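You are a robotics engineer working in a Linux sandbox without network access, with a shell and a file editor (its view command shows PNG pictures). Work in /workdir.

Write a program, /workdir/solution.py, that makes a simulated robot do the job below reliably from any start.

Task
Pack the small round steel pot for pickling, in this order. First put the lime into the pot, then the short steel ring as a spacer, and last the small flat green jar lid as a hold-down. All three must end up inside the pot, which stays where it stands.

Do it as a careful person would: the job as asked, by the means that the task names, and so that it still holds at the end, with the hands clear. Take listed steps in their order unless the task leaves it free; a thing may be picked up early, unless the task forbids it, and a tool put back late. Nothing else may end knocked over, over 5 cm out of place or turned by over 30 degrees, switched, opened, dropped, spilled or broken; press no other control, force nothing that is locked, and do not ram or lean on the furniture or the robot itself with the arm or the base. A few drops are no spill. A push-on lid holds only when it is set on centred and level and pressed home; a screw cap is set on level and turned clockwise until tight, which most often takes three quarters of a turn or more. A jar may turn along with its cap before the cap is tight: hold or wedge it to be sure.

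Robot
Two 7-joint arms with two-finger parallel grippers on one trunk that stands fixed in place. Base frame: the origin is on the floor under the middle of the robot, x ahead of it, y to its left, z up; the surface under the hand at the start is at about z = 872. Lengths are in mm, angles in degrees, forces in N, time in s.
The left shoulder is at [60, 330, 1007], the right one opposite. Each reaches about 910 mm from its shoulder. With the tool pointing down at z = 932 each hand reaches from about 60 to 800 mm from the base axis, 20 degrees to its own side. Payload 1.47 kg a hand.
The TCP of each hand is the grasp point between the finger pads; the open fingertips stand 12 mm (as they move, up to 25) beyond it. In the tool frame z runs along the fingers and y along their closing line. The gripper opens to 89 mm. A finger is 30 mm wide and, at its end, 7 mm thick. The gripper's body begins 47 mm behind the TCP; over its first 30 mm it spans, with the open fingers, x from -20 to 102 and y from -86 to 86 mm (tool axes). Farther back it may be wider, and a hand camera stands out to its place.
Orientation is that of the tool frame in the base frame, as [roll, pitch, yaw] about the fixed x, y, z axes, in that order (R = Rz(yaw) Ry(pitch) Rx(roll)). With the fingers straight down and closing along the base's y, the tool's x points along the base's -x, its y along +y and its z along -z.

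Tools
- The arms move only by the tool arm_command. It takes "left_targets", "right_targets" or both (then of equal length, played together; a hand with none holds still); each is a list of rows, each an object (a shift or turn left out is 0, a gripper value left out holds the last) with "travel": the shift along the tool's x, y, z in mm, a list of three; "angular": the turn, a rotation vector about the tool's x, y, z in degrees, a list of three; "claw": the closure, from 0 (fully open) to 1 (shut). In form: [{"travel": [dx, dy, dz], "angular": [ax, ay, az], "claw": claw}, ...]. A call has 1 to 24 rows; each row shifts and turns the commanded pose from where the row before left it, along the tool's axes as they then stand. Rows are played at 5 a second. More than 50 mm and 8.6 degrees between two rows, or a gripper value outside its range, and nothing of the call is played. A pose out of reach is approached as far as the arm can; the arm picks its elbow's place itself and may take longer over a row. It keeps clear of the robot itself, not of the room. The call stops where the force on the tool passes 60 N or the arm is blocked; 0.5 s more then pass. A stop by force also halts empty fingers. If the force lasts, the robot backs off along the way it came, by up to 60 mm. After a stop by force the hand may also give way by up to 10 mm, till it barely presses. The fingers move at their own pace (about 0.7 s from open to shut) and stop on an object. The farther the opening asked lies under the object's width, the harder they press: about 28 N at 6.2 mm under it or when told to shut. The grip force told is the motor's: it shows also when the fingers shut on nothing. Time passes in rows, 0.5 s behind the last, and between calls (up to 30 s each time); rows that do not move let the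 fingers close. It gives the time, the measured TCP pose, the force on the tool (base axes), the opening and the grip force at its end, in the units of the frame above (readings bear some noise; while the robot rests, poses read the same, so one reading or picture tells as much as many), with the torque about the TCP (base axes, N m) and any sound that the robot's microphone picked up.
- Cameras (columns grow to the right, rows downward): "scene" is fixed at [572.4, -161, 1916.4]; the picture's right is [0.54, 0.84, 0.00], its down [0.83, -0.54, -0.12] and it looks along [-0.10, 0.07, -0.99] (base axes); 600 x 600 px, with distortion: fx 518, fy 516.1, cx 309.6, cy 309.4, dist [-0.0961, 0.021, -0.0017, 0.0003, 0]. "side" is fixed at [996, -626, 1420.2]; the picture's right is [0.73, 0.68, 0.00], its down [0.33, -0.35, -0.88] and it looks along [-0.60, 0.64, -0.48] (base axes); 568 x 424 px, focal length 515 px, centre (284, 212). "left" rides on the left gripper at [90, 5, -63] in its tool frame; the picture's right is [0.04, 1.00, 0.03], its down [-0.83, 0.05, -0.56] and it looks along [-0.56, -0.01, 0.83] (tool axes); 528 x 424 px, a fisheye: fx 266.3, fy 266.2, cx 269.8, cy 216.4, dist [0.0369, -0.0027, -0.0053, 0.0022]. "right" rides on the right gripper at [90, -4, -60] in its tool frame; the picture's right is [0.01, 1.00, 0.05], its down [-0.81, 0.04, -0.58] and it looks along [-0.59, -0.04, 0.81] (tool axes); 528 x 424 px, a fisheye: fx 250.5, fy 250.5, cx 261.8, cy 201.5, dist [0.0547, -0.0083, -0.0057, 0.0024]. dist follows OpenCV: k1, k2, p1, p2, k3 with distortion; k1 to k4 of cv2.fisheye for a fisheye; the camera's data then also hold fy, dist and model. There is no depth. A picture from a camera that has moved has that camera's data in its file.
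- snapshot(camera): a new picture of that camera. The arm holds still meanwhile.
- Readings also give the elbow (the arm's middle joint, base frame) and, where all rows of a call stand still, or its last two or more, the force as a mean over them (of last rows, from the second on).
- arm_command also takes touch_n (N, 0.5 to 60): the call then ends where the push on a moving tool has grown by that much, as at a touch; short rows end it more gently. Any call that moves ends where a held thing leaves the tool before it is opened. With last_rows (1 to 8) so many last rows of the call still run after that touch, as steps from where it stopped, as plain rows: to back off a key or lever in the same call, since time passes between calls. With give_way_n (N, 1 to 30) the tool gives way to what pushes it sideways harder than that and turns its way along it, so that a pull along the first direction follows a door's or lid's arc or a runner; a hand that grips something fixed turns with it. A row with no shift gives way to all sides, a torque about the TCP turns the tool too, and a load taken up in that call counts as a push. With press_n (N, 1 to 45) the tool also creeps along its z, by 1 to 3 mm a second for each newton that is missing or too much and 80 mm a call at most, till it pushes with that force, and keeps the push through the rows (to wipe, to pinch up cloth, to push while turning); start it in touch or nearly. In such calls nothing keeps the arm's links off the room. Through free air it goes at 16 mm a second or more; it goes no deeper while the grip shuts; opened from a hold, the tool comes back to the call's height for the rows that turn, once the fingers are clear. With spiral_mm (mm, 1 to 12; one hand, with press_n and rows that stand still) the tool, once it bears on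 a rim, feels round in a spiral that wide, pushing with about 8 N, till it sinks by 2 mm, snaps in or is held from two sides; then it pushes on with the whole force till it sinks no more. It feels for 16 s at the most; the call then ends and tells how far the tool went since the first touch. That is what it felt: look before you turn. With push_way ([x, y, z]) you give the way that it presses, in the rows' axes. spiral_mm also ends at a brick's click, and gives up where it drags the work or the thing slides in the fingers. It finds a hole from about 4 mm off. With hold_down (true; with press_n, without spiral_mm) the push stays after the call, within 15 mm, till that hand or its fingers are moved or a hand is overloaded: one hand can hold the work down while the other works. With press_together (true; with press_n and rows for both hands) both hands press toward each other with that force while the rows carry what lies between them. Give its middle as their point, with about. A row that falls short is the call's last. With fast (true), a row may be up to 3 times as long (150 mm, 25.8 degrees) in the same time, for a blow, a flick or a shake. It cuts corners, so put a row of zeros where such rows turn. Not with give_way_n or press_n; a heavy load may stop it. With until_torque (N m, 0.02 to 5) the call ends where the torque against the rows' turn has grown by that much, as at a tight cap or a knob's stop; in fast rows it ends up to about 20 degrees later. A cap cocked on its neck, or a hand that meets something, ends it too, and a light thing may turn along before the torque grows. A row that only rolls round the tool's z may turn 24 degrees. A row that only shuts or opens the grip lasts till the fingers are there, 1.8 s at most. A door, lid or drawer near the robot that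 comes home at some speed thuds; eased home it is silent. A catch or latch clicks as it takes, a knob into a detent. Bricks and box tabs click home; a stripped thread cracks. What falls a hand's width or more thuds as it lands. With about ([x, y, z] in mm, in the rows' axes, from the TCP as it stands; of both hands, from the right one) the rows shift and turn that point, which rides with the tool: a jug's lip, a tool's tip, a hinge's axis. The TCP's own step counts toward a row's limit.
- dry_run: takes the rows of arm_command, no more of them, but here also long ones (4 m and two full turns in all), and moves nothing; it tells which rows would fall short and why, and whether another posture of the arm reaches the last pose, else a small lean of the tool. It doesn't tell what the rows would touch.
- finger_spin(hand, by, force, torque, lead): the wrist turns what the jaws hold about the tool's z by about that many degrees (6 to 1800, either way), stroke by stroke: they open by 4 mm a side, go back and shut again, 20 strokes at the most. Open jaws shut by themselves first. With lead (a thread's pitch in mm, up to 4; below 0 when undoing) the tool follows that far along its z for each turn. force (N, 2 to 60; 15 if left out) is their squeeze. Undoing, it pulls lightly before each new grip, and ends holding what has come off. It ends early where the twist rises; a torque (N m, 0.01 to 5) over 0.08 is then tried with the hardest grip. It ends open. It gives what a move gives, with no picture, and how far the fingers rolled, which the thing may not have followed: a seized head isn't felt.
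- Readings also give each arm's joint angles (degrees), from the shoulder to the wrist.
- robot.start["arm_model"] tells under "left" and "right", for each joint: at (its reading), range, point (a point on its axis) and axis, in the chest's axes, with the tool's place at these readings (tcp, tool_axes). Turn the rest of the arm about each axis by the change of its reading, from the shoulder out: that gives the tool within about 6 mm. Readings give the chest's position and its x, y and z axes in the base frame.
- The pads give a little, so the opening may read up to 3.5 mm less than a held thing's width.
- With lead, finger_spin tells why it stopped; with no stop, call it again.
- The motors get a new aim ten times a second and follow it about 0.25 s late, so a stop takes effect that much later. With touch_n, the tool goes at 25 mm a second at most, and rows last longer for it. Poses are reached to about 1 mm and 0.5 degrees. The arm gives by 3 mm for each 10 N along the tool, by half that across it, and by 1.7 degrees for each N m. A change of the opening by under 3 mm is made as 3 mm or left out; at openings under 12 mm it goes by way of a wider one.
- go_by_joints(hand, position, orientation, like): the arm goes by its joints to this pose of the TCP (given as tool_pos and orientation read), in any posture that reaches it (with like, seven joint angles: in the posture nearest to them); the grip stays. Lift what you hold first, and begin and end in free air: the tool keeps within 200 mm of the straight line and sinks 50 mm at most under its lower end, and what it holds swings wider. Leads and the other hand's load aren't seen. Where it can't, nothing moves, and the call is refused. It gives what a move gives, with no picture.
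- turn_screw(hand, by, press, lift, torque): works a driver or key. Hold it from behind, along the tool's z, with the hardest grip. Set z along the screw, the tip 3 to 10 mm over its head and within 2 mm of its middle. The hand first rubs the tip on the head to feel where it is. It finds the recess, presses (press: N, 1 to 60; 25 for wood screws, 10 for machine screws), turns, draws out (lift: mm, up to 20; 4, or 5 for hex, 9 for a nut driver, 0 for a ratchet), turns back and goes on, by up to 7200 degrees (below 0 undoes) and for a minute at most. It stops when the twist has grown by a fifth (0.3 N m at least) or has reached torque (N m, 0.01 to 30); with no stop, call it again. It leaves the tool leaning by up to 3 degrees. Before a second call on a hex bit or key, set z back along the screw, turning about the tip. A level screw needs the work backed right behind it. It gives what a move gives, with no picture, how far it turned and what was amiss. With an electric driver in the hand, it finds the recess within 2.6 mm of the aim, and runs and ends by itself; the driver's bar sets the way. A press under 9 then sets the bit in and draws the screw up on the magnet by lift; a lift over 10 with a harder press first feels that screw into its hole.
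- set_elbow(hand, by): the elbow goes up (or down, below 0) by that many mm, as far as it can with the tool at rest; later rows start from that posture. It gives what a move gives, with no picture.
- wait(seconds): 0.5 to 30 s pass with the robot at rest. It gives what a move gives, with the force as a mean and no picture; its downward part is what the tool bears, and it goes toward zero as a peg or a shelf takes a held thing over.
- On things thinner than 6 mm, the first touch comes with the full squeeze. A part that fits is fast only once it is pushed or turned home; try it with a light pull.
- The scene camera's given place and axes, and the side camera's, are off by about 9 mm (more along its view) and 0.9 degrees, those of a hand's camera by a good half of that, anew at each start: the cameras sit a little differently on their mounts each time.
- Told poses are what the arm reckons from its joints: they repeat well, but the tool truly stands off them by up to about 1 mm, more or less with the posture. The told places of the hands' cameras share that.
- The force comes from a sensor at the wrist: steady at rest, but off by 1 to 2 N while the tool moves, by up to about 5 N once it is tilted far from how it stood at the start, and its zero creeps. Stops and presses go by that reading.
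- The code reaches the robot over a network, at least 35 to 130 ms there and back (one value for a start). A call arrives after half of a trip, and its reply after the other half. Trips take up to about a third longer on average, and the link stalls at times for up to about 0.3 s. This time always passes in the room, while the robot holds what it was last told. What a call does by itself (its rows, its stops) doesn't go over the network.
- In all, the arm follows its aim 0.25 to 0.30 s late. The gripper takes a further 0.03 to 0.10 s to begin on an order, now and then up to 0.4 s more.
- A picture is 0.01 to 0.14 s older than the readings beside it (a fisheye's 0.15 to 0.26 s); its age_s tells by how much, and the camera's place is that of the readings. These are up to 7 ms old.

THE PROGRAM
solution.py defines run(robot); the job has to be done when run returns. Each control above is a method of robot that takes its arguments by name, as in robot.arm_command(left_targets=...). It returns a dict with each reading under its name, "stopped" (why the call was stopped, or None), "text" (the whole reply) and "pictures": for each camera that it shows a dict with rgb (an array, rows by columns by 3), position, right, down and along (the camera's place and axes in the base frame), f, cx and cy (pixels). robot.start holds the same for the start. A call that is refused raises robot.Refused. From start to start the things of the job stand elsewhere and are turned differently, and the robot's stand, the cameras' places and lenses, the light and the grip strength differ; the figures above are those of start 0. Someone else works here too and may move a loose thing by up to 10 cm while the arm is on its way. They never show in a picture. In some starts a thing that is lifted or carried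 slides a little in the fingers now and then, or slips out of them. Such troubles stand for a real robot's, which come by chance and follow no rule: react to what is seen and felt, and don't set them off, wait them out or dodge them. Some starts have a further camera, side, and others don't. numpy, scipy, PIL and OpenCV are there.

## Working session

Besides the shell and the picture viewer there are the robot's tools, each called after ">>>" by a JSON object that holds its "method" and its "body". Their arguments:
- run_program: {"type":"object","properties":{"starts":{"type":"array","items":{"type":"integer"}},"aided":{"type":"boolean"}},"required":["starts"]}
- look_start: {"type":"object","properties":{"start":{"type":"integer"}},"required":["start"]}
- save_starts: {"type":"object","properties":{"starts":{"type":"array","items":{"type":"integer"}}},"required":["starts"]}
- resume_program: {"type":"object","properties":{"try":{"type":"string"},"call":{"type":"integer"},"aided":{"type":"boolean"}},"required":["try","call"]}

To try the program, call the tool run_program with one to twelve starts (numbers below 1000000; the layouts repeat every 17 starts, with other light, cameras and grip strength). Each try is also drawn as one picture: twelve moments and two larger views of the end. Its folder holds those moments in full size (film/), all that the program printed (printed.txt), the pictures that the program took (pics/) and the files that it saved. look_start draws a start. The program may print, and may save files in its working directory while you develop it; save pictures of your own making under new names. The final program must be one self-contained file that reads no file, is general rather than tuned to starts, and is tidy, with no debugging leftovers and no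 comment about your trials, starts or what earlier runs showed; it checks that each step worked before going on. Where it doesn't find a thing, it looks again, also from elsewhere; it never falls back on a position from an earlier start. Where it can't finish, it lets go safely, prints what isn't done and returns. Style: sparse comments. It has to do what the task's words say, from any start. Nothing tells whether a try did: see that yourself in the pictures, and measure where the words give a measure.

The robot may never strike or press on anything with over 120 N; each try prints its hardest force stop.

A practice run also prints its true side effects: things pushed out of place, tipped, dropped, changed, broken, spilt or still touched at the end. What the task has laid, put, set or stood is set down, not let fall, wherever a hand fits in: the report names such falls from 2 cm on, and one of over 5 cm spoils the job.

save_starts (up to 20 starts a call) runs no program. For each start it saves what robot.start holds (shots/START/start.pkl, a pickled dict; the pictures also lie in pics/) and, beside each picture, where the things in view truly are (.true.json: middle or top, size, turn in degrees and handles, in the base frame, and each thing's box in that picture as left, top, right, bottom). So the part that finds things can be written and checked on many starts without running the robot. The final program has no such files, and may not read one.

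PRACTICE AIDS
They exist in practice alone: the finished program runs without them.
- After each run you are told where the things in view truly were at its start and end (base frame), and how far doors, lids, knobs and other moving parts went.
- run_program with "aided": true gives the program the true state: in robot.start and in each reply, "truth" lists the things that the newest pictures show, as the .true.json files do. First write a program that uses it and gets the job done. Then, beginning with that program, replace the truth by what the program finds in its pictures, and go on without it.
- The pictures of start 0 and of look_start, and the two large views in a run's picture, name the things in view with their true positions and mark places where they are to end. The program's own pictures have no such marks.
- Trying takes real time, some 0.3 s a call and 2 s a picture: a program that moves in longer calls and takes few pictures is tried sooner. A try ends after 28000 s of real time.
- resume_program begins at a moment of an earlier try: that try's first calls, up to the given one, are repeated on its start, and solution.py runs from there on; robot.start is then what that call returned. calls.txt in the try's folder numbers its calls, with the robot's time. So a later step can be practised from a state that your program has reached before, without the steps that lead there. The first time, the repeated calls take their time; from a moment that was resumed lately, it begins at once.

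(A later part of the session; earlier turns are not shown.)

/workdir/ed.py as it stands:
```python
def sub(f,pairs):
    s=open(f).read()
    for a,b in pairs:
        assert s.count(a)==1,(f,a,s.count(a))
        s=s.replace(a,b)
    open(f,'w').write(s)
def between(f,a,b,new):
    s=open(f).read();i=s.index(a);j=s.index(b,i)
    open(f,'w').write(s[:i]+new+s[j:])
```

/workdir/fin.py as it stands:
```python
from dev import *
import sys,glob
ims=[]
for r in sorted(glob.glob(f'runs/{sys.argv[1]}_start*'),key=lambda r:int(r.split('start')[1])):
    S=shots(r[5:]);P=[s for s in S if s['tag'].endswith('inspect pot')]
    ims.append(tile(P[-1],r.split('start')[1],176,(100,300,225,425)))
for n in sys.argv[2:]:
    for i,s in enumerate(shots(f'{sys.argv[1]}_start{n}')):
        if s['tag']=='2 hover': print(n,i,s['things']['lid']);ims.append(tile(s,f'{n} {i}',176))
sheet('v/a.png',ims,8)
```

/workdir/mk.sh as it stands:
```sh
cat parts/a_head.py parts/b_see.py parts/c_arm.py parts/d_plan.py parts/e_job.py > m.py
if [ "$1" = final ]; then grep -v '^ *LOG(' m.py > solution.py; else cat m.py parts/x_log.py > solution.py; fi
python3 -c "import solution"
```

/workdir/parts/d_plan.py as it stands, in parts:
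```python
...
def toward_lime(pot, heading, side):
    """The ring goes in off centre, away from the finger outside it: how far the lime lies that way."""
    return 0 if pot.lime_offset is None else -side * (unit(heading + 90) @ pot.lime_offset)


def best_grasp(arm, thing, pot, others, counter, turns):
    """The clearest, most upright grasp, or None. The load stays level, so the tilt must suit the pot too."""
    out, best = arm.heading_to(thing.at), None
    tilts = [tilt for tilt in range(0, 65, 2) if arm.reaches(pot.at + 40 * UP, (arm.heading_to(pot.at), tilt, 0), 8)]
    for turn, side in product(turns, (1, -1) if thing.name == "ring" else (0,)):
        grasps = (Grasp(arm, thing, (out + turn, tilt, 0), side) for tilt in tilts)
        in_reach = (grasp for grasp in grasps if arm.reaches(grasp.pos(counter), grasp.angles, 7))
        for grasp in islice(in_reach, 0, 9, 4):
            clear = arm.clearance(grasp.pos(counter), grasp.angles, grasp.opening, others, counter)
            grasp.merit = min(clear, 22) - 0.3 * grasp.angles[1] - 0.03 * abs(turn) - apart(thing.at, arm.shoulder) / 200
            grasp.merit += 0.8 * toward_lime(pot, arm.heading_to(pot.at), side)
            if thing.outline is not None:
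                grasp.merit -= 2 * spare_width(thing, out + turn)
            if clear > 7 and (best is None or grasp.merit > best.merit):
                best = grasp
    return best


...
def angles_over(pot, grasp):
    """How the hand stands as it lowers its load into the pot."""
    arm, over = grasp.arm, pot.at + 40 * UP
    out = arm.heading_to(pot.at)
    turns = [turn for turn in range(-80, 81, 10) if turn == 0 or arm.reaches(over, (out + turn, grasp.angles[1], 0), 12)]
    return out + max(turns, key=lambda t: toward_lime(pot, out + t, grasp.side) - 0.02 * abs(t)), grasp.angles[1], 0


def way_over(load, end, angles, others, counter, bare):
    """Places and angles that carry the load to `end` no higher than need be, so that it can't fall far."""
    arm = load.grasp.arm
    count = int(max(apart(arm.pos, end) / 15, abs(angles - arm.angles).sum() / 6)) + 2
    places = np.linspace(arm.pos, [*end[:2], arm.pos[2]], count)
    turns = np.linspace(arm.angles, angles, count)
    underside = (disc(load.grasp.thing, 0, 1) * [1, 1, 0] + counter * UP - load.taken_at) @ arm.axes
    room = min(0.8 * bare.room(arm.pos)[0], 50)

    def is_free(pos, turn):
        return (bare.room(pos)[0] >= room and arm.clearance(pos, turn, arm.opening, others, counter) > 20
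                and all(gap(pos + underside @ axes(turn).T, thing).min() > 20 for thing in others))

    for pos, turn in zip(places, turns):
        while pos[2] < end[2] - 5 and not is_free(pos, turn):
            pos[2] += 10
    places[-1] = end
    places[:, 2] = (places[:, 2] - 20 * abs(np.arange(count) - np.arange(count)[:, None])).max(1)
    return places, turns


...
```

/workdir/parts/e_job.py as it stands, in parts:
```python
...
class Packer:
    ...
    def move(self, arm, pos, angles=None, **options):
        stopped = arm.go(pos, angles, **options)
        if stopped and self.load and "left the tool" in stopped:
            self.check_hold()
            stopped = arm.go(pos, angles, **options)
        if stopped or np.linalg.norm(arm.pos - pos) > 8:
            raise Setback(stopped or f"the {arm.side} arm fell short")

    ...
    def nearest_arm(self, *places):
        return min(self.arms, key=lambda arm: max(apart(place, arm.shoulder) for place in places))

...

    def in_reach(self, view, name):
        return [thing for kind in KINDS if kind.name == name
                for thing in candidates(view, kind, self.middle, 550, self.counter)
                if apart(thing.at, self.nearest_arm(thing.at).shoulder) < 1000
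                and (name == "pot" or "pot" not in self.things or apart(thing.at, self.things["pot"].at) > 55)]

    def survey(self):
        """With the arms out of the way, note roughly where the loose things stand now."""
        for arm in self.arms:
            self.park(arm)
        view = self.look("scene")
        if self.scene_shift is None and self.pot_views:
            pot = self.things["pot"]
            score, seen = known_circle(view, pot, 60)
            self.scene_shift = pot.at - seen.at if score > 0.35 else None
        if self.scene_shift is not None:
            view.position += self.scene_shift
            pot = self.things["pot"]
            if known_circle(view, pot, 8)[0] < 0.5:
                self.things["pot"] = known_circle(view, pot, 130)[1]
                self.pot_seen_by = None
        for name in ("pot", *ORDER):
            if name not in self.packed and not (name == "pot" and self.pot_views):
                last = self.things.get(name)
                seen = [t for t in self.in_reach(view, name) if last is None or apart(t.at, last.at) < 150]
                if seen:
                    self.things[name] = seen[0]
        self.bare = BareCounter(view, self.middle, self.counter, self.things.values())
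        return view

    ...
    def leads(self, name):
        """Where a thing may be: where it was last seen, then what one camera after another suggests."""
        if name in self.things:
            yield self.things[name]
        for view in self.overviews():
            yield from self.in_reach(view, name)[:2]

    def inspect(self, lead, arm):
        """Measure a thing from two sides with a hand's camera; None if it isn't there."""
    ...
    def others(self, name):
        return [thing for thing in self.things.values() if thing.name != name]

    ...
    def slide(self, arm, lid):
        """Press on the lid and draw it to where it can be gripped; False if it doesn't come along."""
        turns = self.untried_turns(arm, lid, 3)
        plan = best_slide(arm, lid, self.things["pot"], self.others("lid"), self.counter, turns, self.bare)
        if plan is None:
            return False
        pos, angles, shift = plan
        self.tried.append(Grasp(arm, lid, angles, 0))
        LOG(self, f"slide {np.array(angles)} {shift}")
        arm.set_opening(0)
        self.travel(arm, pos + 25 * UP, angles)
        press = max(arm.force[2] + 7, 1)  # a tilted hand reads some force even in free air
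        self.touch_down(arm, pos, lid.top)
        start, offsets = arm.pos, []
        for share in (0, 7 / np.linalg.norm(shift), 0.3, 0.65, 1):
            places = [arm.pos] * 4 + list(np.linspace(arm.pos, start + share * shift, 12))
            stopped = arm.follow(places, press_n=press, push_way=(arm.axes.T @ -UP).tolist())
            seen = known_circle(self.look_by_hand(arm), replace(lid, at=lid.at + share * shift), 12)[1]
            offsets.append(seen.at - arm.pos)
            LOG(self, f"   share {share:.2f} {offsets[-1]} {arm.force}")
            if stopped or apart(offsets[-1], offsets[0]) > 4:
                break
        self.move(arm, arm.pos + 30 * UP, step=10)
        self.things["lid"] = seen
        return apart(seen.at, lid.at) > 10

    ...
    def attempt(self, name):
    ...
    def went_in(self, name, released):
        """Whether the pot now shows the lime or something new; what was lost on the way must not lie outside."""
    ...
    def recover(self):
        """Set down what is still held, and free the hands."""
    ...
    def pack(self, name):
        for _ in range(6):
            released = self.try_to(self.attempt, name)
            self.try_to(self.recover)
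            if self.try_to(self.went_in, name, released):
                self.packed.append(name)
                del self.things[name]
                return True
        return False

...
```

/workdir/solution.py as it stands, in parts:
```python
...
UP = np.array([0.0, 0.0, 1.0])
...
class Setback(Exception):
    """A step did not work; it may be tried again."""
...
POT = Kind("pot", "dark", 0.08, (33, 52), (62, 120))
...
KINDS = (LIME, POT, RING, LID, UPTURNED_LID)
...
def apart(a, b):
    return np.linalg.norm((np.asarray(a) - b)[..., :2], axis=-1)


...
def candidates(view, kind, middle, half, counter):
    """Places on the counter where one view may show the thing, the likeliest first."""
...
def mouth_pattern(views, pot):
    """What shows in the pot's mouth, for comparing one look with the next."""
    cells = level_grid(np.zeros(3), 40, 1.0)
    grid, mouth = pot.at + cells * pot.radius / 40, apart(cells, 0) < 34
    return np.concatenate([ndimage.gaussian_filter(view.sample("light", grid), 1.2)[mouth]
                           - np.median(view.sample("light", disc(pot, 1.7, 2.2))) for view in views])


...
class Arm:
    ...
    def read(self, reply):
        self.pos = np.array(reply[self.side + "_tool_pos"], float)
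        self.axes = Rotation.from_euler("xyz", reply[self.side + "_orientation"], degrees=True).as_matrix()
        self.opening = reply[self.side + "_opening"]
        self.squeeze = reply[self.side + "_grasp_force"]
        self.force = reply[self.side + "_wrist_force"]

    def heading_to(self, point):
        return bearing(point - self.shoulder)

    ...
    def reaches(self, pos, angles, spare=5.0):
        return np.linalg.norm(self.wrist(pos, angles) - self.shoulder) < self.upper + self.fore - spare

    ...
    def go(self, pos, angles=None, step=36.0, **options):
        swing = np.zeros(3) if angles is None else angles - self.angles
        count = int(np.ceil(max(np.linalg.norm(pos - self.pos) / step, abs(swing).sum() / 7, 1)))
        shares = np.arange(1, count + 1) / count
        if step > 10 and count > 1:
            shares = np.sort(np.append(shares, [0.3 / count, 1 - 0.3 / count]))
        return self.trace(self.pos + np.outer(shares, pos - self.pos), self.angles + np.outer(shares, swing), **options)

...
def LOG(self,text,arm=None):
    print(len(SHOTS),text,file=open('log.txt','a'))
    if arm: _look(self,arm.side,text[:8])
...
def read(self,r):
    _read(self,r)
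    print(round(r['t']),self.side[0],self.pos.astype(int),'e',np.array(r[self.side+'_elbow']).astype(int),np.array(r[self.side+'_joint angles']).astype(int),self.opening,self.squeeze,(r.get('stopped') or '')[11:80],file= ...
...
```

```bash
cd /workdir && for r in 201 252; do echo $r; grep -A30 -m1 slide runs/042_start$r/log.txt | grep -v "carry\|pot score" | cut -c1-70; done; grep -B1 -A1 "left the" runs/042_start201/arm.txt | cut -c1-120; grep -c . runs/042_start252/arm.txt; awk '$1>=205 && $1<=250' runs/042_start252/arm.txt | cut -c1-115
```

```text
201
27 slide [-33.  65. -15.] [-116.7  116.7    0. ]
27 touch -0.4
28    share 0.00 [ 11.6 -35.1 -24.3] [-2.2, -0.3, 6.8]
29    share 0.04 [ 11.3 -35.3 -24.3] [0.4, -2.5, 7.0]
30    share 0.30 [ 16.7 -42.1 -23.7] [0.1, 3.0, 5.4]
37 slide [-41.3  61.5   0. ] [-70.  121.2   0. ]
37 touch -0.0
38    share 0.00 [ 12.2 -32.6 -23.9] [-1.8, 0.0, 7.6]
39    share 0.05 [ 11.4 -32.1 -23.8] [2.1, -3.0, 6.8]
40    share 0.30 [ 13.  -35.3 -23.7] [1.3, -3.0, 6.7]
41    share 0.65 [ 15.3 -38.9 -23.9] [1.8, -3.2, 6.7]
43 lid right turn -45 tilt 46 merit 3
44 touch 1.9
44 grip 67.9 17.2
46 held lid 0.97 [0.  1.  4.5]
46 lid in: width 67.9 squeeze 17.0 short -0.4 aside [1. 0.] lime [14.4
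49 changed 0.63
252
27 slide [-33.2  64.5 -15. ] [-116.7  116.7    0. ]
27 touch 0.1
28    share 0.00 [  9.6 -31.4 -24.7] [-2.0, 2.3, 7.0]
29    share 0.04 [ 10.7 -30.5 -25. ] [0.6, 0.9, 6.7]
30    share 0.30 [ 11.5 -30.6 -25. ] [0.6, -0.1, 7.4]
31    share 0.65 [ 13.8 -34.4 -25.1] [0.4, 1.2, 7.2]
38 slide [-27.7  37.    0. ] [-32.5  56.3   0. ]
38 touch -1.4
39    share 0.00 [  1.7  -0.8 -26.8] [-1.2, 1.3, 7.1]
40    share 0.11 [  2.6  -1.1 -27.3] [-0.3, -1.4, 7.1]
41    share 0.30 [  1.6  -0.7 -27. ] [1.3, -1.0, 6.7]
42    share 0.65 [  2.1  -0.9 -27.3] [1.1, -1.4, 7.0]
43    share 1.00 [  2.4  -1.2 -27.1] [0.2, -0.9, 7.2]
48 lid right turn 0 tilt 26 merit 10
49 touch 1.1
49 grip 67.6 26.6
51 held lid 0.98 [ 1.  -1.   4.5]
51 lid in: width 67.6 squeeze 27.0 short 0.0 aside [0. 0.] lime [ 1.2 
54 changed 0.62
64 r [ 788 -334 1127] e [ 278 -339 1208] [-4 37  7 47 -5 69  2] 49.9 3.8 
65 r [ 789 -333 1117] e [ 274 -340 1212] [-4 36  7 51 -5 66  2] 48.0 0.1 row 7 (right hand): the held thing left the too
67 r [ 790 -333 1117] e [ 274 -340 1212] [-4 36  7 51 -5 66  2] 45.1 0.0 
118
205 r [ 790 -164 1186] e [ 253 -296 1231] [  6  31  12  56 -13  54  11] 0.0 20.2 
208 r [ 855 -227 1146] e [ 310 -257 1152] [ 17  50  -8  33 -29  59  49] 0.0 20.7 
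213 r [ 855 -227 1049] e [ 324 -264 1127] [ 14  56  -4  33 -23  62  47] 0.0 20.6 
216 r [ 855 -226 1030] e [ 320 -264 1136] [ 15  54  -5  39 -24  58  48] 0.0 20.2 
218 r [ 855 -226 1022] e [ 315 -265 1145] [ 15  52  -5  44 -25  54  50] 0.0 20.6 row 9 (right hand): the force on t
222 r [ 855 -226 1022] e [ 313 -266 1150] [ 15  51  -5  46 -25  52  50] 0.0 22.0 
226 r [ 853 -223 1023] e [ 312 -262 1150] [ 15  51  -5  46 -25  53  51] 0.0 21.7 
229 r [ 845 -208 1022] e [ 304 -257 1159] [ 17  49  -6  50 -26  52  53] 0.0 22.2 
233 r [ 834 -189 1023] e [ 296 -251 1168] [ 19  47  -6  53 -27  52  55] 0.0 21.9 
237 r [ 823 -169 1022] e [ 288 -244 1176] [ 22  45  -7  56 -28  52  58] 0.0 22.1 
238 r [ 821 -166 1044] e [ 296 -243 1167] [ 21  47  -6  48 -26  59  54] 0.0 19.8 
241 r [ 822 -166 1146] e [ 304 -232 1145] [ 23  52  -9  28 -27  68  50] 0.0 20.2 
243 r [ 299 -419 1361] e [  61 -330 1304] [-20  -9   0  52   0 136   9] 0.0 20.2 
245 r [ 300 -419 1361] e [  64 -332 1305] [-20  -9   0  52   0 137   9] 88.8 0.2 
250 r [ 768 -377 1158] e [ 250 -353 1235] [-9 30  8 55 -3 66 -2] 88.8 0.1 
```

```bash
cd /workdir && python3 - <<'E'
from ed import *
sub('parts/e_job.py',[("        self.move(arm, arm.pos + 30 * UP, step=10)\n","        arm.go(arm.pos + 30 * UP, step=10)\n"),("for _ in range(6):","for _ in range(8):")])
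E
sh mk.sh final; python3 fin.py 042; awk 'length>120{print FILENAME": "FNR": "length}' solution.py; python3 -m pyflakes solution.py 2>&1 | head; wc -l solution.py; sed -n '/- the job/,$p' solution.py | sed -n '150,420p'
```

```text
solution.py: 613: 121
solution.py: 658: 121
python3.13: No module named pyflakes
1091 solution.py
        if shift is not None:
            arm.camera_shift = shift
        thing = refine_circle(views, thing)
        if not heights[0] - 5 < thing.top < heights[-1] + 8:
            return None
        if name == "pot":
            self.pot_seen_by, self.pot_views = arm, views
            thing.lime_offset = lime_in(views, thing)
        return thing

    def locate(self, name, arm=None):
        tried = []
        for lead in self.leads(name):
            if any(lead.kind is old.kind and apart(lead.at, old.at) < 30 for old in tried):
                continue
            tried.append(lead)
            looker = arm if arm and apart(lead.at, arm.shoulder) < 950 else self.nearest_arm(lead.at)
            thing = self.inspect(lead, looker)
            if thing:
                self.things[name] = thing
                if name == "lime" and not self.packed:
                    self.counter, self.counter_known = thing.at[2] - thing.radius, True
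                return thing
        self.overlooked.append(name)
        raise Setback(f"the {name} was not found")

    def others(self, name):
        return [thing for thing in self.things.values() if thing.name != name]

    # -------- handling

    def untried_turns(self, arm, thing, unlike):
        """Headings from the shoulder's line, less those that have failed with the thing in this place."""
        failed = [old.angles[0] - arm.heading_to(thing.at) for old in self.tried
                  if old.arm is arm and apart(old.thing.at, thing.at) < 5]
        return [turn for turn in range(-80, 81, 5) if all(abs(turn - old) > unlike for old in failed)]

    def touch_down(self, arm, pos, level):
        """Lower the hand through pos until the fingers touch, as they should near the level."""
        touched = arm.go(pos + 7 * UP, step=5, touch_n=3.5) or arm.go(pos - 12 * UP, step=1.5, touch_n=2.5)
        found = arm.lowest_point()[2]
        if not touched or abs(found - level) > 7:
            raise Setback("the fingers did not touch down where expected")
        return found

    def slide(self, arm, lid):
        """Press on the lid and draw it to where it can be gripped; False if it doesn't come along."""
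        turns = self.untried_turns(arm, lid, 3)
        plan = best_slide(arm, lid, self.things["pot"], self.others("lid"), self.counter, turns, self.bare)
        if plan is None:
            return False
        pos, angles, shift = plan
        self.tried.append(Grasp(arm, lid, angles, 0))
        arm.set_opening(0)
        self.travel(arm, pos + 25 * UP, angles)
        press = max(arm.force[2] + 7, 1)  # a tilted hand reads some force even in free air
        self.touch_down(arm, pos, lid.top)
        start, offsets = arm.pos, []
        for share in (0, 7 / np.linalg.norm(shift), 0.3, 0.65, 1):
            places = [arm.pos] * 4 + list(np.linspace(arm.pos, start + share * shift, 12))
            stopped = arm.follow(places, press_n=press, push_way=(arm.axes.T @ -UP).tolist())
            seen = known_circle(self.look_by_hand(arm), replace(lid, at=lid.at + share * shift), 12)[1]
            offsets.append(seen.at - arm.pos)
            if stopped or apart(offsets[-1], offsets[0]) > 4:
                break
        arm.go(arm.pos + 30 * UP, step=10)
        self.things["lid"] = seen
        return apart(seen.at, lid.at) > 10

    def find_grasp(self, arm, name):
        """A grasp not yet tried: with room to spare if need be after a slide, at worst brushing by the pot."""
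        def plan(margin=0.0):
            others = [replace(other, margin=margin) for other in self.others(name)]
            return best_grasp(arm, thing, self.things["pot"], others, self.counter, self.untried_turns(arm, thing, 7))

        thing = self.locate(name, arm)
        grasp = plan()
        if grasp is None and name == "lid" and self.slide(arm, thing):
            thing = self.locate(name, arm)
            return plan()
        return grasp or plan(margin=-10) or plan(margin=-22)

    def pick(self, grasp):
        arm, thing = grasp.arm, grasp.thing
        pos = grasp.pos(self.counter)
        arm.set_opening(grasp.opening)
        self.travel(arm, pos + 45 * UP, grasp.angles)
        check_place(self.look_by_hand(arm), thing, self.things["pot"])
        if thing.name == "lid":
            self.counter = self.touch_down(arm, pos, self.counter)
            self.move(arm, grasp.pos(self.counter))
        else:
            self.move(arm, pos, step=5, touch_n=3.5)
        arm.set_opening(0 if thing.name == "ring" else 2 * thing.radius + 5)
        if not arm.pinch(1.4 * thing.radius, force=8):
            arm.set_opening(grasp.opening)
            raise Setback(f"the grip missed the {thing.name}")
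        if thing.name == "lid":
            arm.set_opening(arm.asked - 3.05)
        self.load = Load(grasp, arm.pos, arm.axes.T @ (thing.at - arm.pos))
        self.move(arm, arm.pos + 25 * UP, step=5)
        self.check_hold()

    def check_hold(self):
        if not self.load.is_held():
            raise Setback(f"the {self.load.thing.name} slipped out")

    def carry(self, grasp):
        arm, pot, load = grasp.arm, self.things["pot"], self.load
        angles = angles_over(pot, grasp)
        end = pot.at - axes(angles) @ load.in_hand + (grasp.thing.at[2] - self.counter + 25) * UP
        way = way_over(load, end, angles, self.others(grasp.thing.name), self.counter, self.bare)
        stopped = arm.trace(*way, settle=True)
        self.check_hold()
        if stopped or np.linalg.norm(arm.pos - end) > 8:
            self.travel(arm, end, angles)

    def lower_into_pot(self, grasp):
        """Bring the load down as far as the hand fits; returns the height at which the hand is clear again."""
        arm, name, pot = grasp.arm, grasp.thing.name, self.things["pot"]
        view = self.look_by_hand(arm)
        thing = self.load.thing
        check_place(view, pot, thing)
        if name == "lid":
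            score, thing = known_circle(view, thing, 15, np.arange(-12, 6, 1.5))
            if score < 0.6:
                raise Setback("the lid has turned in the fingers")
        height, width = grasp.thing.top - self.counter, arm.opening
        foot = [*thing.at[:2], thing.top - height] - arm.pos
        hand = np.vstack([finger_points(width, 4), HAND_POINTS]) @ axes(arm.angles).T
        way = way_into(pot, hand, foot, thing.radius, height, {"lime": 2.6, "ring": 5, "lid": 10}[name])
        self.move(arm, way[0], step=5, settle=True, touch_n=5)
        touched = arm.follow(way[1:], touch_n=3)
        self.check_hold()
        if touched:
            if arm.pos[2] > way[-1][2] + 6 and arm.pos[2] + foot[2] > pot.top - 8:
                raise Setback(f"the {name} caught on the pot's rim")
            arm.go(arm.pos + 2.5 * UP)
        return way[0][2]

    def put_in(self, grasp):
        arm, name = grasp.arm, grasp.thing.name
        for aside in (0, 9, 13):
            clear_height = self.lower_into_pot(grasp)
            opening = arm.opening + {"lime": 3.5, "ring": 7, "lid": 10}[name]
            arm.set_opening(opening)
            # The mouth may keep the fingers from opening; closing them again shows it, and frees them from the pot.
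            while name == "lime" and arm.pinch(opening - 5.5) and arm.pos[2] < clear_height - 12:
                self.move(arm, arm.pos + 6 * UP)
                arm.set_opening(opening)
            if name == "ring" and aside:  # it clings to the inner pad: take it under the rim, which strips it off
                arm.go(arm.pos + aside * grasp.side * arm.axes[:, 1], step=3, touch_n=3)
            self.move(arm, np.array([*arm.pos[:2], clear_height]), step=7)
            if name == "ring":
                arm.set_opening(0)
            if not arm.pinch(arm.asked + 1):
                self.load = None
                return
        raise Setback(f"the {name} stayed in the fingers")

    def attempt(self, name):
        self.survey()
        if not self.counter_known:
            self.locate("lime")
            self.survey()
        if not self.pot_views:
            self.locate("pot")
            self.survey()
        thing, pot = self.things.get(name) or self.locate(name), self.things["pot"]
        grasps = [best_grasp(arm, thing, pot, self.others(name), self.counter, (-60, -30, 0, 30, 60))
                  for arm in self.arms]
        grasp = max(filter(None, grasps), key=lambda g: g.merit, default=None)
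        arm = grasp.arm if grasp else self.nearest_arm(thing.at, pot.at)
        if self.pot_seen_by is not arm:
            pot = self.locate("pot", arm)
        grasp = self.find_grasp(arm, name)
        if grasp is None:
            raise Setback(f"there is no room to grip the {name}")
        self.tried.append(grasp)
        self.pick(grasp)
        self.before = arm, mouth_pattern(self.pot_views, pot)
        self.carry(grasp)
        self.put_in(grasp)
        return True

    def went_in(self, name, released):
        """Whether the pot now shows the lime or something new; what was lost on the way must not lie outside."""
        if self.before is None:
            return False
        arm, pattern = self.before
        pot = self.locate("pot", arm)
        self.before = None
        if name == "lime":
            return pot.lime_offset is not None
        changed = np.mean(abs(mouth_pattern(self.pot_views, pot) - pattern) > 0.25)
        return changed > 0.1 and (released or not self.try_to(self.locate, name))

    def recover(self):
        """Set down what is still held, and free the hands."""
        if self.load and self.load.is_held():
            grasp, pos = self.load.grasp, self.load.taken_at
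            self.travel(grasp.arm, pos + 30 * UP, grasp.angles)
            grasp.arm.go(pos, step=2, touch_n=3)
            grasp.arm.set_opening(grasp.opening)
            self.before = None
        self.load = None
        for arm in self.arms:
            self.rise(arm, 12)

    def pack(self, name):
        for _ in range(8):
            released = self.try_to(self.attempt, name)
            self.try_to(self.recover)
            if self.try_to(self.went_in, name, released):
                self.packed.append(name)
                del self.things[name]
                return True
        return False

    def try_to(self, step, *arguments):
        try:
            return step(*arguments)
        except (Setback, self.robot.Refused) as setback:
            print("Setback:", setback)
            self.pot_seen_by = None


def run(robot):
    packer = Packer(robot)
    done = all(packer.pack(name) for name in ORDER)
    for arm in packer.arms:
        packer.try_to(packer.park, arm)
    if not done:
        print("Not in the pot:", ", ".join(name for name in ORDER if name not in packer.packed))
```

View /workdir/v/a.png

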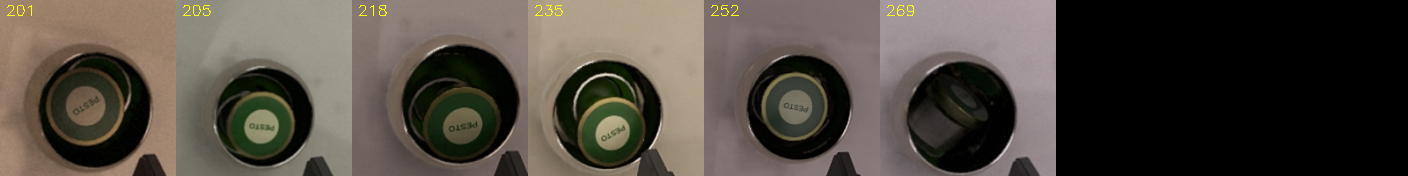

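```bash
cd /workdir && python3 - <<'E'
from ed import *
between('parts/e_job.py','    def went_in(','    def recover(','''    def went_in(self, name, released):
        """Two of three must hold: it was let go in the pot, it shows in the pot, it lies nowhere outside."""
        if self.before is None or self.load:
            return False
        arm, pattern = self.before
        pot = self.locate("pot", arm)
        self.before = None
        changed = np.mean(abs(mouth_pattern(self.pot_views, pot) - pattern) > 0.25)
        LOG(self, f"changed {changed:.2f}")
        shows = pot.lime_offset is not None if name == "lime" else changed > 0.1
        if shows and released:
            return True
        return (shows or released) and self.search(name) is None

''')
between('parts/e_job.py','    def locate(','    def others(','''    def search(self, name, arm=None):
        """Follow one lead after another; None if the thing lies nowhere on the counter."""
        followed = []
        for lead in self.leads(name):
            if any(lead.kind is old.kind and apart(lead.at, old.at) < 30 for old in followed):
                continue
            followed.append(lead)
            looker = arm if arm and apart(lead.at, arm.shoulder) < 950 else self.nearest_arm(lead.at)
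            thing = self.inspect(lead, looker)
            if thing and self.is_at_hand(thing):
                self.things[name] = thing
                if name == "lime":
                    self.counter, self.counter_known = thing.at[2] - thing.radius, True
                return thing
        self.overlooked.append(name)
        return None

    def locate(self, name, arm=None):
        thing = self.search(name, arm)
        if thing is None:
            raise Setback(f"the {name} was not found")
        return thing

''')
between('parts/e_job.py','    def in_reach(','    def survey(','''    def is_at_hand(self, thing):
        in_pot = thing.kind is not POT and self.pot_views and apart(thing.at, self.things["pot"].at) < 55
        return not in_pot and apart(thing.at, self.nearest_arm(thing.at).shoulder) < 1000

    def sightings(self, view, name):
        return [thing for kind in KINDS if kind.name == name
                for thing in candidates(view, kind, self.middle, 550, self.counter) if self.is_at_hand(thing)]

''')
s=open('parts/e_job.py').read().replace('self.in_reach(','self.sightings(');open('parts/e_job.py','w').write(s)
sub('parts/e_job.py',[("    def attempt(self, name):\n","    def attempt(self, name):\n        self.recover()\n"),
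("        self.before = None\n\n    # -------- moving","        self.before = None  # an arm, and the pot's mouth as it saw it before the last pick\n\n    # -------- moving")])
sub('parts/d_plan.py',[('''            grasp.merit = min(clear, 22) - 0.3 * grasp.angles[1] - 0.03 * abs(turn) - apart(thing.at, arm.shoulder) / 200
            grasp.merit += 0.8 * toward_lime(pot, arm.heading_to(pot.at), side)
''','''            grasp.merit = min(clear, 22) + 0.8 * toward_lime(pot, arm.heading_to(pot.at), side)
            grasp.merit -= 0.3 * grasp.angles[1] + 0.03 * abs(turn) + apart(thing.at, arm.shoulder) / 200
''')])
between('parts/d_plan.py','    arm, over = grasp.arm, pot.at + 40','def way_over','''    arm, over, tilt = grasp.arm, pot.at + 40 * UP, grasp.angles[1]
    out = arm.heading_to(pot.at)
    turns = [turn for turn in range(-80, 81, 10) if turn == 0 or arm.reaches(over, (out + turn, tilt, 0), 12)]
    return out + max(turns, key=lambda t: toward_lime(pot, out + t, grasp.side) - 0.02 * abs(t)), tilt, 0


''')
E
sh mk.sh final; awk 'length>120{print FILENAME": "FNR": "length}' solution.py; python3 - <<'E'
import ast,collections,re
src=open('/workdir/solution.py').read();t=ast.parse(src)
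words=collections.Counter(re.findall(r'[A-Za-z_]\w*',src))
for n in ast.walk(t):
    if isinstance(n,(ast.FunctionDef,ast.ClassDef)) and words[n.name]<2: print('unused',n.name)
    if isinstance(n,ast.alias) and words[n.asname or n.name]<2: print('unused import',n.name)
    if isinstance(n,ast.Attribute) and isinstance(n.ctx,ast.Store) and words[n.attr]<2: print('unused attr',n.attr)
    if isinstance(n,ast.FunctionDef):
        st={x.id for x in ast.walk(n) if isinstance(x,ast.Name) and isinstance(x.ctx,ast.Store)}|{a.arg for a in n.args.args};ld={x.id for x in ast.walk(n) if isinstance(x,ast.Name) and isinstance(x.ctx,ast.Load)}
        if st-ld-{'_','self'}: print(n.name,st-ld-{'_','self'})
E
grep -n "#" solution.py | cut -c1-150; grep -n "LOG\|open(\|pickle\|truth" solution.py
```

```text
unused run
31:    outer: float = 1.0  # the thing's radius over that of the circle that is seen
32:    faintest: float = 0.4  # the least circle score from afar
33:    sure: float = 0.7  # the least circle score from close by
90:# ---------------------------------------------------------------- seeing
92:# Straight stretches of a finger's outline as its hand's camera sees it: from, to, outward.
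93:# x is the tool's, y counts outward from the pad and z from the fingertip.
385:# ---------------------------------------------------------------- the arms
437:        self.margin = 0.0  # grows when the arm is blocked, so that the same move isn't planned again
538:            else:  # the jaws make no step under 3 mm, so a finer one goes by way of a step back
551:# ---------------------------------------------------------------- planning
709:# ---------------------------------------------------------------- the job
716:        self.counter = min(arm.pos[2] for arm in self.arms) - 320  # a first guess, soon measured
726:        self.before = None  # an arm, and the pot's mouth as it saw it before the last pick
728:    # -------- moving
772:    # -------- finding
896:    # -------- handling
922:        press = max(arm.force[2] + 7, 1)  # a tilted hand reads some force even in free air
1013:            # The mouth may keep the fingers from opening; closing them again shows it, and frees them from the pot.
1017:            if name == "ring" and aside:  # it clings to the inner pad: take it under the rim, which strips it off
```

>>> {"method": "run_program", "body": {"starts": [612,613,614,615,616,617,618,619,620,621,622,623]}}

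```text
start 612: the program ran to its end; ended at 194 s after 113 calls; force stops 0; side effects: none; picture: runs/043_start612/film.png
truly, at the start (base frame, mm): lime middle [364.0, -244.0, 892.0], turned -124.0 degrees; steel grease pot middle [614.0, -190.0, 914.0], turned -153.0 degrees; biscuit ring middle [698.0, 124.0, 887.0], turned 166.0 degrees; jar lid middle [782.0, -72.0, 878.0], turned 75.0 degrees; soap pump middle [431.0, 401.0, 1029.0], slid to -0.0 (shut 0.0, open 15.0); hand soap dispenser middle [420.0, 404.0, 937.0], turned 92.0 degrees; dishwasher program dial middle [299.0, 35.0, 766.0], turned to 0.0 degrees (shut 0.0, open 240.0)
truly, at the end (base frame, mm): lime middle [618.0, -186.0, 896.0], turned -166.0 degrees; steel grease pot middle [614.0, -191.0, 914.0], turned -153.0 degrees; biscuit ring middle [619.0, -186.0, 894.0], turned 147.0 degrees; jar lid middle [595.0, -188.0, 915.0], turned 69.0 degrees; soap pump middle [431.0, 401.0, 1029.0], slid to -0.0 (shut 0.0, open 15.0); hand soap dispenser middle [420.0, 404.0, 937.0], turned 92.0 degrees; waffle maker plug middle [353.0, 642.0, 953.0], turned 93.0 degrees; waffle maker cord middle [429.0, 622.0, 884.0]
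truly, parts that move: soap pump slides from 0 (shut) to 15 (open) mm: -0 at the start, -0 to -0 on the way, -0 at the end; dishwasher program dial turns from 0 (shut) to 240 (open) degrees: 0 at the start, 0 to 0 on the way, 0 at the end; waffle maker lid turns from 0 (shut) to 100 (open) degrees: -0 at the start, -0 to -0 on the way, -0 at the end; disposal button slides from 0 (shut) to 5 (open) mm: -0 at the start, -0 to -0 on the way, -0 at the end; salad spinner crank turns from 0 (shut) to 360 (open) degrees: 0 at the start, 0 to 0 on the way, 0 at the end; salad spinner basket turns from 0 (shut) to 360 (open) degrees: -0 at the start, -0 to -0 on the way, -0 at the end; waffle maker start key slides from 0 (shut) to 1 (open) mm: -0 at the start, -0 to -0 on the way, -0 at the end

start 613: the program ran to its end; ended at 233 s after 124 calls; force stops 0; side effects: none; picture: runs/043_start613/film.png
truly, at the start (base frame, mm): lime middle [465.0, -14.0, 892.0], turned 165.0 degrees; steel grease pot middle [711.0, -115.0, 914.0], turned 161.0 degrees; biscuit ring middle [422.0, 127.0, 887.0], turned -173.0 degrees; jar lid middle [819.0, -118.0, 877.0], turned 90.0 degrees; soap pump middle [551.0, 383.0, 1030.0], slid to -0.0 (shut 0.0, open 15.0); dishwasher program dial middle [374.0, 75.0, 765.0], turned to 0.0 degrees (shut 0.0, open 240.0); hand soap dispenser middle [547.0, 393.0, 937.0], turned 43.0 degrees
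truly, at the end (base frame, mm): lime middle [708.0, -123.0, 896.0], turned 145.0 degrees; steel grease pot middle [709.0, -115.0, 914.0], turned 161.0 degrees; biscuit ring middle [709.0, -124.0, 912.0], turned 129.0 degrees; jar lid middle [708.0, -116.0, 932.0], turned 115.0 degrees; soap pump middle [551.0, 383.0, 1030.0], slid to -0.0 (shut 0.0, open 15.0); hand soap dispenser middle [547.0, 393.0, 937.0], turned 43.0 degrees; waffle maker plug middle [516.0, 672.0, 954.0], turned 84.0 degrees
truly, parts that move: soap pump slides from 0 (shut) to 15 (open) mm: -0 at the start, -0 to -0 on the way, -0 at the end; dishwasher program dial turns from 0 (shut) to 240 (open) degrees: 0 at the start, 0 to 0 on the way, 0 at the end; disposal button slides from 0 (shut) to 5 (open) mm: -0 at the start, -0 to -0 on the way, -0 at the end; salad spinner crank turns from 0 (shut) to 360 (open) degrees: -0 at the start, -0 to -0 on the way, -0 at the end; salad spinner basket turns from 0 (shut) to 360 (open) degrees: -0 at the start, -0 to -0 on the way, -0 at the end

start 614: the program ran to its end; ended at 242 s after 137 calls; force stops 0; side effects: none; picture: runs/043_start614/film.png
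truly, at the start (base frame, mm): lime middle [790.0, 84.0, 1005.0], turned -147.0 degrees; steel grease pot middle [595.0, 110.0, 1030.0], turned -92.0 degrees; biscuit ring middle [478.0, 224.0, 999.0], turned 112.0 degrees; jar lid middle [914.0, 148.0, 989.0], turned 78.0 degrees; dishwasher program dial middle [371.0, 257.0, 863.0], turned to 0.0 degrees (shut 0.0, open 240.0); dishwasher power button middle [374.0, 320.0, 856.0], slid to -0.0 (shut 0.0, open 2.0)
truly, at the end (base frame, mm): lime middle [596.0, 100.0, 1010.0], turned 142.0 degrees; steel grease pot middle [594.0, 108.0, 1030.0], turned -94.0 degrees; biscuit ring middle [596.0, 100.0, 1007.0], turned 98.0 degrees; jar lid middle [583.0, 125.0, 1029.0], turned 75.0 degrees; soap pump middle [523.0, 742.0, 1160.0], slid to -0.0 (shut 0.0, open 17.0)
truly, parts that move: dishwasher program dial turns from 0 (shut) to 240 (open) degrees: 0 at the start, 0 to 0 on the way, 0 at the end; dishwasher power button slides from 0 (shut) to 2 (open) mm: -0 at the start, -0 to -0 on the way, -0 at the end; soap pump slides from 0 (shut) to 17 (open) mm: -0 at the start, -0 to -0 on the way, -0 at the end; disposal button slides from 0 (shut) to 5 (open) mm: -0 at the start, -0 to -0 on the way, -0 at the end
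Setback: the lid slipped out

start 615: the program ran to its end; ended at 209 s after 111 calls; force stops 0; side effects: none; picture: runs/043_start615/film.png
truly, at the start (base frame, mm): lime middle [579.0, 37.0, 881.0], turned -50.0 degrees; steel grease pot middle [608.0, -97.0, 903.0], turned 90.0 degrees; biscuit ring middle [478.0, 167.0, 876.0], turned -176.0 degrees; jar lid middle [780.0, -37.0, 867.0], turned 75.0 degrees; soap pump middle [427.0, 481.0, 1016.0], slid to -0.0 (shut 0.0, open 15.0); hand soap dispenser middle [419.0, 487.0, 925.0], turned 76.0 degrees
truly, at the end (base frame, mm): lime middle [615.0, -90.0, 885.0], turned -180.0 degrees; steel grease pot middle [608.0, -96.0, 903.0], turned 90.0 degrees; biscuit ring middle [616.0, -91.0, 901.0], turned 163.0 degrees; jar lid middle [607.0, -98.0, 920.0], turned 76.0 degrees; soap pump middle [427.0, 481.0, 1016.0], slid to -0.0 (shut 0.0, open 15.0); hand soap dispenser middle [419.0, 487.0, 925.0], turned 76.0 degrees; waffle maker plug middle [376.0, 692.0, 941.0], turned 91.0 degrees
truly, parts that move: soap pump slides from 0 (shut) to 15 (open) mm: -0 at the start, -0 to -0 on the way, -0 at the end; disposal button slides from 0 (shut) to 5 (open) mm: -0 at the start, -0 to -0 on the way, -0 at the end; waffle maker lid turns from 0 (shut) to 100 (open) degrees: -0 at the start, -0 to -0 on the way, -0 at the end; cutlery cabinet upper drawer slides from 0 (shut) to 421 (open) mm: 56.6 at the start, 56.6 to 56.6 on the way, 56.6 at the end; salad spinner crank turns from 0 (shut) to 360 (open) degrees: 0 at the start, 0 to 0 on the way, 0 at the end

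start 616: the program ran to its end; ended at 213 s after 120 calls; force stops 0; side effects: none; picture: runs/043_start616/film.png
truly, at the start (base frame, mm): lime middle [471.0, -7.0, 891.0], turned 122.0 degrees; steel grease pot middle [543.0, -235.0, 912.0], turned -40.0 degrees; biscuit ring middle [545.0, -115.0, 885.0], turned 52.0 degrees; jar lid middle [696.0, -146.0, 876.0], turned 87.0 degrees; soap pump middle [498.0, 324.0, 1027.0], slid to -0.0 (shut 0.0, open 15.0); hand soap dispenser middle [496.0, 334.0, 935.0], turned 30.0 degrees
truly, at the end (base frame, mm): lime middle [537.0, -226.0, 894.0], turned 179.0 degrees; steel grease pot middle [543.0, -235.0, 912.0], turned -40.0 degrees; biscuit ring middle [534.0, -229.0, 911.0], turned 44.0 degrees; jar lid middle [534.0, -249.0, 927.0], turned 86.0 degrees; soap pump middle [498.0, 324.0, 1027.0], slid to -0.0 (shut 0.0, open 15.0); waffle maker plug middle [382.0, 622.0, 951.0], turned 85.0 degrees; hand soap dispenser middle [496.0, 334.0, 935.0], turned 30.0 degrees
truly, parts that move: soap pump slides from 0 (shut) to 15 (open) mm: -0 at the start, -0 to -0 on the way, -0 at the end; disposal button slides from 0 (shut) to 5 (open) mm: -0 at the start, -0 to -0 on the way, -0 at the end; salad spinner crank turns from 0 (shut) to 360 (open) degrees: 0 at the start, 0 to 0 on the way, 0 at the end; salad spinner basket turns from 0 (shut) to 360 (open) degrees: -0 at the start, -0 to -0 on the way, -0 at the end
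Setback: the lid is no longer where it was seen

start 617: the program ran to its end; ended at 187 s after 103 calls; force stops 0; side effects: none; picture: runs/043_start617/film.png
truly, at the start (base frame, mm): lime middle [384.0, -121.0, 906.0], turned 146.0 degrees; steel grease pot middle [574.0, -69.0, 928.0], turned 129.0 degrees; biscuit ring middle [430.0, 57.0, 900.0], turned 90.0 degrees; jar lid middle [800.0, -109.0, 891.0], turned 105.0 degrees; soap pump middle [415.0, 364.0, 1046.0], slid to -0.0 (shut 0.0, open 16.0); hand soap dispenser middle [406.0, 358.0, 951.0], turned 141.0 degrees
truly, at the end (base frame, mm): lime middle [561.0, -57.0, 910.0], turned -179.0 degrees; steel grease pot middle [574.0, -68.0, 928.0], turned 129.0 degrees; biscuit ring middle [561.0, -65.0, 926.0], turned 99.0 degrees; jar lid middle [576.0, -86.0, 938.0], turned 98.0 degrees; soap pump middle [415.0, 364.0, 1046.0], slid to -0.0 (shut 0.0, open 16.0); hand soap dispenser middle [406.0, 358.0, 951.0], turned 141.0 degrees; waffle maker plug middle [325.0, 618.0, 968.0], turned 96.0 degrees; waffle maker cord middle [404.0, 603.0, 898.0]; waffle maker lid middle [600.0, 541.0, 975.0], turned to -0.0 degrees (shut 0.0, open 100.0)
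truly, parts that move: soap pump slides from 0 (shut) to 16 (open) mm: -0 at the start, -0 to -0 on the way, -0 at the end; waffle maker lid turns from 0 (shut) to 100 (open) degrees: -0 at the start, -0 to -0 on the way, -0 at the end; disposal button slides from 0 (shut) to 5 (open) mm: -0 at the start, -0 to -0 on the way, -0 at the end

start 618: the program ran to its end; ended at 197 s after 111 calls; force stops 0; side effects: none; picture: runs/043_start618/film.png
truly, at the start (base frame, mm): lime middle [465.0, -257.0, 885.0], turned 99.0 degrees; steel grease pot middle [612.0, -39.0, 907.0], turned 73.0 degrees; biscuit ring middle [286.0, 153.0, 879.0], turned 66.0 degrees; jar lid middle [728.0, -54.0, 870.0], turned 77.0 degrees; soap pump middle [419.0, 405.0, 1020.0], slid to -0.0 (shut 0.0, open 15.0); hand soap dispenser middle [409.0, 409.0, 929.0], turned 89.0 degrees
truly, at the end (base frame, mm): lime middle [608.0, -43.0, 889.0], turned 165.0 degrees; steel grease pot middle [613.0, -39.0, 907.0], turned 75.0 degrees; biscuit ring middle [605.0, -42.0, 901.0], turned 73.0 degrees; jar lid middle [596.0, -35.0, 919.0], turned 78.0 degrees; soap pump middle [419.0, 405.0, 1020.0], slid to -0.0 (shut 0.0, open 15.0); hand soap dispenser middle [409.0, 409.0, 929.0], turned 89.0 degrees; waffle maker plug middle [327.0, 664.0, 945.0], turned 93.0 degrees; waffle maker lid middle [588.0, 573.0, 951.0], turned to -0.0 degrees (shut 0.0, open 100.0); waffle maker cord middle [403.0, 644.0, 877.0]
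truly, parts that move: soap pump slides from 0 (shut) to 15 (open) mm: -0 at the start, -0 to -0 on the way, -0 at the end; disposal button slides from 0 (shut) to 5 (open) mm: -0 at the start, -0 to -0 on the way, -0 at the end; waffle maker lid turns from 0 (shut) to 100 (open) degrees: -0 at the start, -0 to -0 on the way, -0 at the end

start 619: the program ran to its end; ended at 219 s after 114 calls; force stops 0; side effects: none; picture: runs/043_start619/film.png
truly, at the start (base frame, mm): lime middle [583.0, -302.0, 999.0], turned 93.0 degrees; steel grease pot middle [608.0, -67.0, 1024.0], turned -36.0 degrees; biscuit ring middle [481.0, 119.0, 993.0], turned 135.0 degrees; jar lid middle [924.0, -149.0, 983.0], turned 93.0 degrees; dishwasher start button middle [398.0, -258.0, 849.0], slid to -0.0 (shut 0.0, open 2.0); dishwasher program dial middle [409.0, 42.0, 856.0], turned to 0.0 degrees (shut 0.0, open 240.0); soap pump middle [610.0, 406.0, 1155.0], slid to -0.0 (shut 0.0, open 17.0)
truly, at the end (base frame, mm): lime middle [619.0, -60.0, 1004.0], turned -170.0 degrees; steel grease pot middle [608.0, -66.0, 1024.0], turned -36.0 degrees; biscuit ring middle [618.0, -60.0, 1005.0], turned 111.0 degrees; jar lid middle [587.0, -67.0, 1023.0], turned 93.0 degrees; soap pump middle [610.0, 406.0, 1155.0], slid to -0.0 (shut 0.0, open 17.0); hand soap dispenser middle [598.0, 405.0, 1050.0], turned 113.0 degrees
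truly, parts that move: dishwasher start button slides from 0 (shut) to 2 (open) mm: -0 at the start, -0 to -0 on the way, -0 at the end; dishwasher program dial turns from 0 (shut) to 240 (open) degrees: 0 at the start, 0 to 0 on the way, 0 at the end; soap pump slides from 0 (shut) to 17 (open) mm: -0 at the start, -0 to -0 on the way, -0 at the end; disposal button slides from 0 (shut) to 5 (open) mm: -0 at the start, -0 to -0 on the way, -0 at the end

start 620: the program ran to its end; ended at 205 s after 109 calls; force stops 0; side effects: none; picture: runs/043_start620/film.png
truly, at the start (base frame, mm): lime middle [728.0, -193.0, 910.0], turned 37.0 degrees; steel grease pot middle [565.0, 65.0, 933.0], turned 92.0 degrees; biscuit ring middle [691.0, 163.0, 905.0], turned -3.0 degrees; jar lid middle [811.0, 6.0, 895.0], turned 88.0 degrees; soap pump middle [481.0, 501.0, 1050.0], slid to -0.0 (shut 0.0, open 15.0)
truly, at the end (base frame, mm): lime middle [568.0, 50.0, 914.0], turned -21.0 degrees; steel grease pot middle [565.0, 65.0, 933.0], turned 92.0 degrees; biscuit ring middle [570.0, 54.0, 931.0], turned 19.0 degrees; jar lid middle [564.0, 82.0, 945.0], turned 77.0 degrees; soap pump middle [481.0, 501.0, 1050.0], slid to -0.0 (shut 0.0, open 15.0); hand soap dispenser middle [474.0, 510.0, 955.0], turned 57.0 degrees; waffle maker plug middle [360.0, 713.0, 972.0], turned 95.0 degrees
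truly, parts that move: soap pump slides from 0 (shut) to 15 (open) mm: -0 at the start, -0 to -0 on the way, -0 at the end; disposal button slides from 0 (shut) to 5 (open) mm: -0 at the start, -0 to -0 on the way, -0 at the end; kitchen tap spout turns from -75 (shut) to 12 (open) degrees: 0 at the start, 0 to 0 on the way, 0 at the end; salad spinner crank turns from 0 (shut) to 360 (open) degrees: 0 at the start, 0 to 0 on the way, 0 at the end; salad spinner basket turns from 0 (shut) to 360 (open) degrees: -0 at the start, -0 to -0 on the way, -0 at the end; waffle maker lid turns from 0 (shut) to 100 (open) degrees: -0 at the start, -0 to -0 on the way, -0 at the end; waffle maker start key slides from 0 (shut) to 1 (open) mm: -0 at the start, -0 to -0 on the way, -0 at the end

start 621: the program ran to its end; ended at 189 s after 106 calls; force stops 0; side effects: none; picture: runs/043_start621/film.png
truly, at the start (base frame, mm): lime middle [458.0, -312.0, 992.0], turned -137.0 degrees; steel grease pot middle [799.0, -66.0, 1016.0], turned 71.0 degrees; biscuit ring middle [685.0, -18.0, 985.0], turned 178.0 degrees; jar lid middle [936.0, -243.0, 975.0], turned 92.0 degrees; soap pump middle [632.0, 232.0, 1146.0], slid to -0.0 (shut 0.0, open 17.0); hand soap dispenser middle [620.0, 235.0, 1041.0], turned 97.0 degrees; dishwasher program dial middle [403.0, -129.0, 849.0], turned to 0.0 degrees (shut 0.0, open 240.0)
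truly, at the end (base frame, mm): lime middle [811.0, -65.0, 996.0], turned -165.0 degrees; steel grease pot middle [799.0, -66.0, 1016.0], turned 71.0 degrees; biscuit ring middle [783.0, -73.0, 1006.0], turned 112.0 degrees; jar lid middle [819.0, -62.0, 1031.0], turned 104.0 degrees; waffle maker plug middle [454.0, 555.0, 1060.0], turned 94.0 degrees; soap pump middle [632.0, 232.0, 1146.0], slid to -0.0 (shut 0.0, open 17.0); waffle maker cord middle [540.0, 534.0, 982.0]
truly, parts that move: soap pump slides from 0 (shut) to 17 (open) mm: -0 at the start, -0 to -0 on the way, -0 at the end; dishwasher program dial turns from 0 (shut) to 240 (open) degrees: 0 at the start, 0 to 0 on the way, 0 at the end; disposal button slides from 0 (shut) to 5 (open) mm: -0 at the start, -0 to -0 on the way, -0 at the end

start 622: the program ran to its end; ended at 198 s after 106 calls; force stops 0; side effects: none; picture: runs/043_start622/film.png
truly, at the start (base frame, mm): lime middle [318.0, -173.0, 880.0], turned 119.0 degrees; steel grease pot middle [571.0, -58.0, 902.0], turned 21.0 degrees; biscuit ring middle [398.0, 167.0, 875.0], turned -138.0 degrees; jar lid middle [739.0, 4.0, 866.0], turned 89.0 degrees; soap pump middle [445.0, 514.0, 1016.0], slid to -0.0 (shut 0.0, open 15.0)
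truly, at the end (base frame, mm): lime middle [558.0, -44.0, 884.0], turned 176.0 degrees; steel grease pot middle [569.0, -56.0, 902.0], turned 21.0 degrees; biscuit ring middle [558.0, -48.0, 900.0], turned -150.0 degrees; jar lid middle [578.0, -71.0, 913.0], turned 70.0 degrees; soap pump middle [445.0, 514.0, 1016.0], slid to -0.0 (shut 0.0, open 15.0); hand soap dispenser middle [435.0, 510.0, 924.0], turned 130.0 degrees; waffle maker plug middle [333.0, 728.0, 941.0], turned 92.0 degrees
truly, parts that move: soap pump slides from 0 (shut) to 15 (open) mm: -0 at the start, -0 to -0 on the way, -0 at the end; disposal button slides from 0 (shut) to 5 (open) mm: -0 at the start, -0 to -0 on the way, -0 at the end

start 623: the program ran to its end; ended at 222 s after 125 calls; force stops 0; side effects: none; picture: runs/043_start623/film.png
truly, at the start (base frame, mm): lime middle [555.0, 48.0, 875.0], turned 83.0 degrees; steel grease pot middle [579.0, -61.0, 897.0], turned -90.0 degrees; biscuit ring middle [418.0, 113.0, 870.0], turned 47.0 degrees; jar lid middle [847.0, 0.0, 861.0], turned 88.0 degrees
truly, at the end (base frame, mm): lime middle [578.0, -58.0, 879.0], turned -2.0 degrees; steel grease pot middle [579.0, -61.0, 897.0], turned -90.0 degrees; biscuit ring middle [587.0, -61.0, 894.0], turned 39.0 degrees; jar lid middle [596.0, -69.0, 909.0], turned 63.0 degrees; soap pump middle [634.0, 554.0, 1009.0], slid to -0.0 (shut 0.0, open 15.0)
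truly, parts that move: soap pump slides from 0 (shut) to 15 (open) mm: -0 at the start, -0 to -0 on the way, -0 at the end; disposal button slides from 0 (shut) to 5 (open) mm: -0 at the start, -0 to -0 on the way, -0 at the end; dishwasher program dial turns from 0 (shut) to 240 (open) degrees: 0 at the start, 0 to 0 on the way, 0 at the end; salad spinner basket turns from 0 (shut) to 360 (open) degrees: 0 at the start, 0 to 0 on the way, 0 at the end; salad spinner crank turns from 0 (shut) to 360 (open) degrees: 0 at the start, 0 to 0 on the way, 0 at the end
Setback: the lid is no longer where it was seen
```

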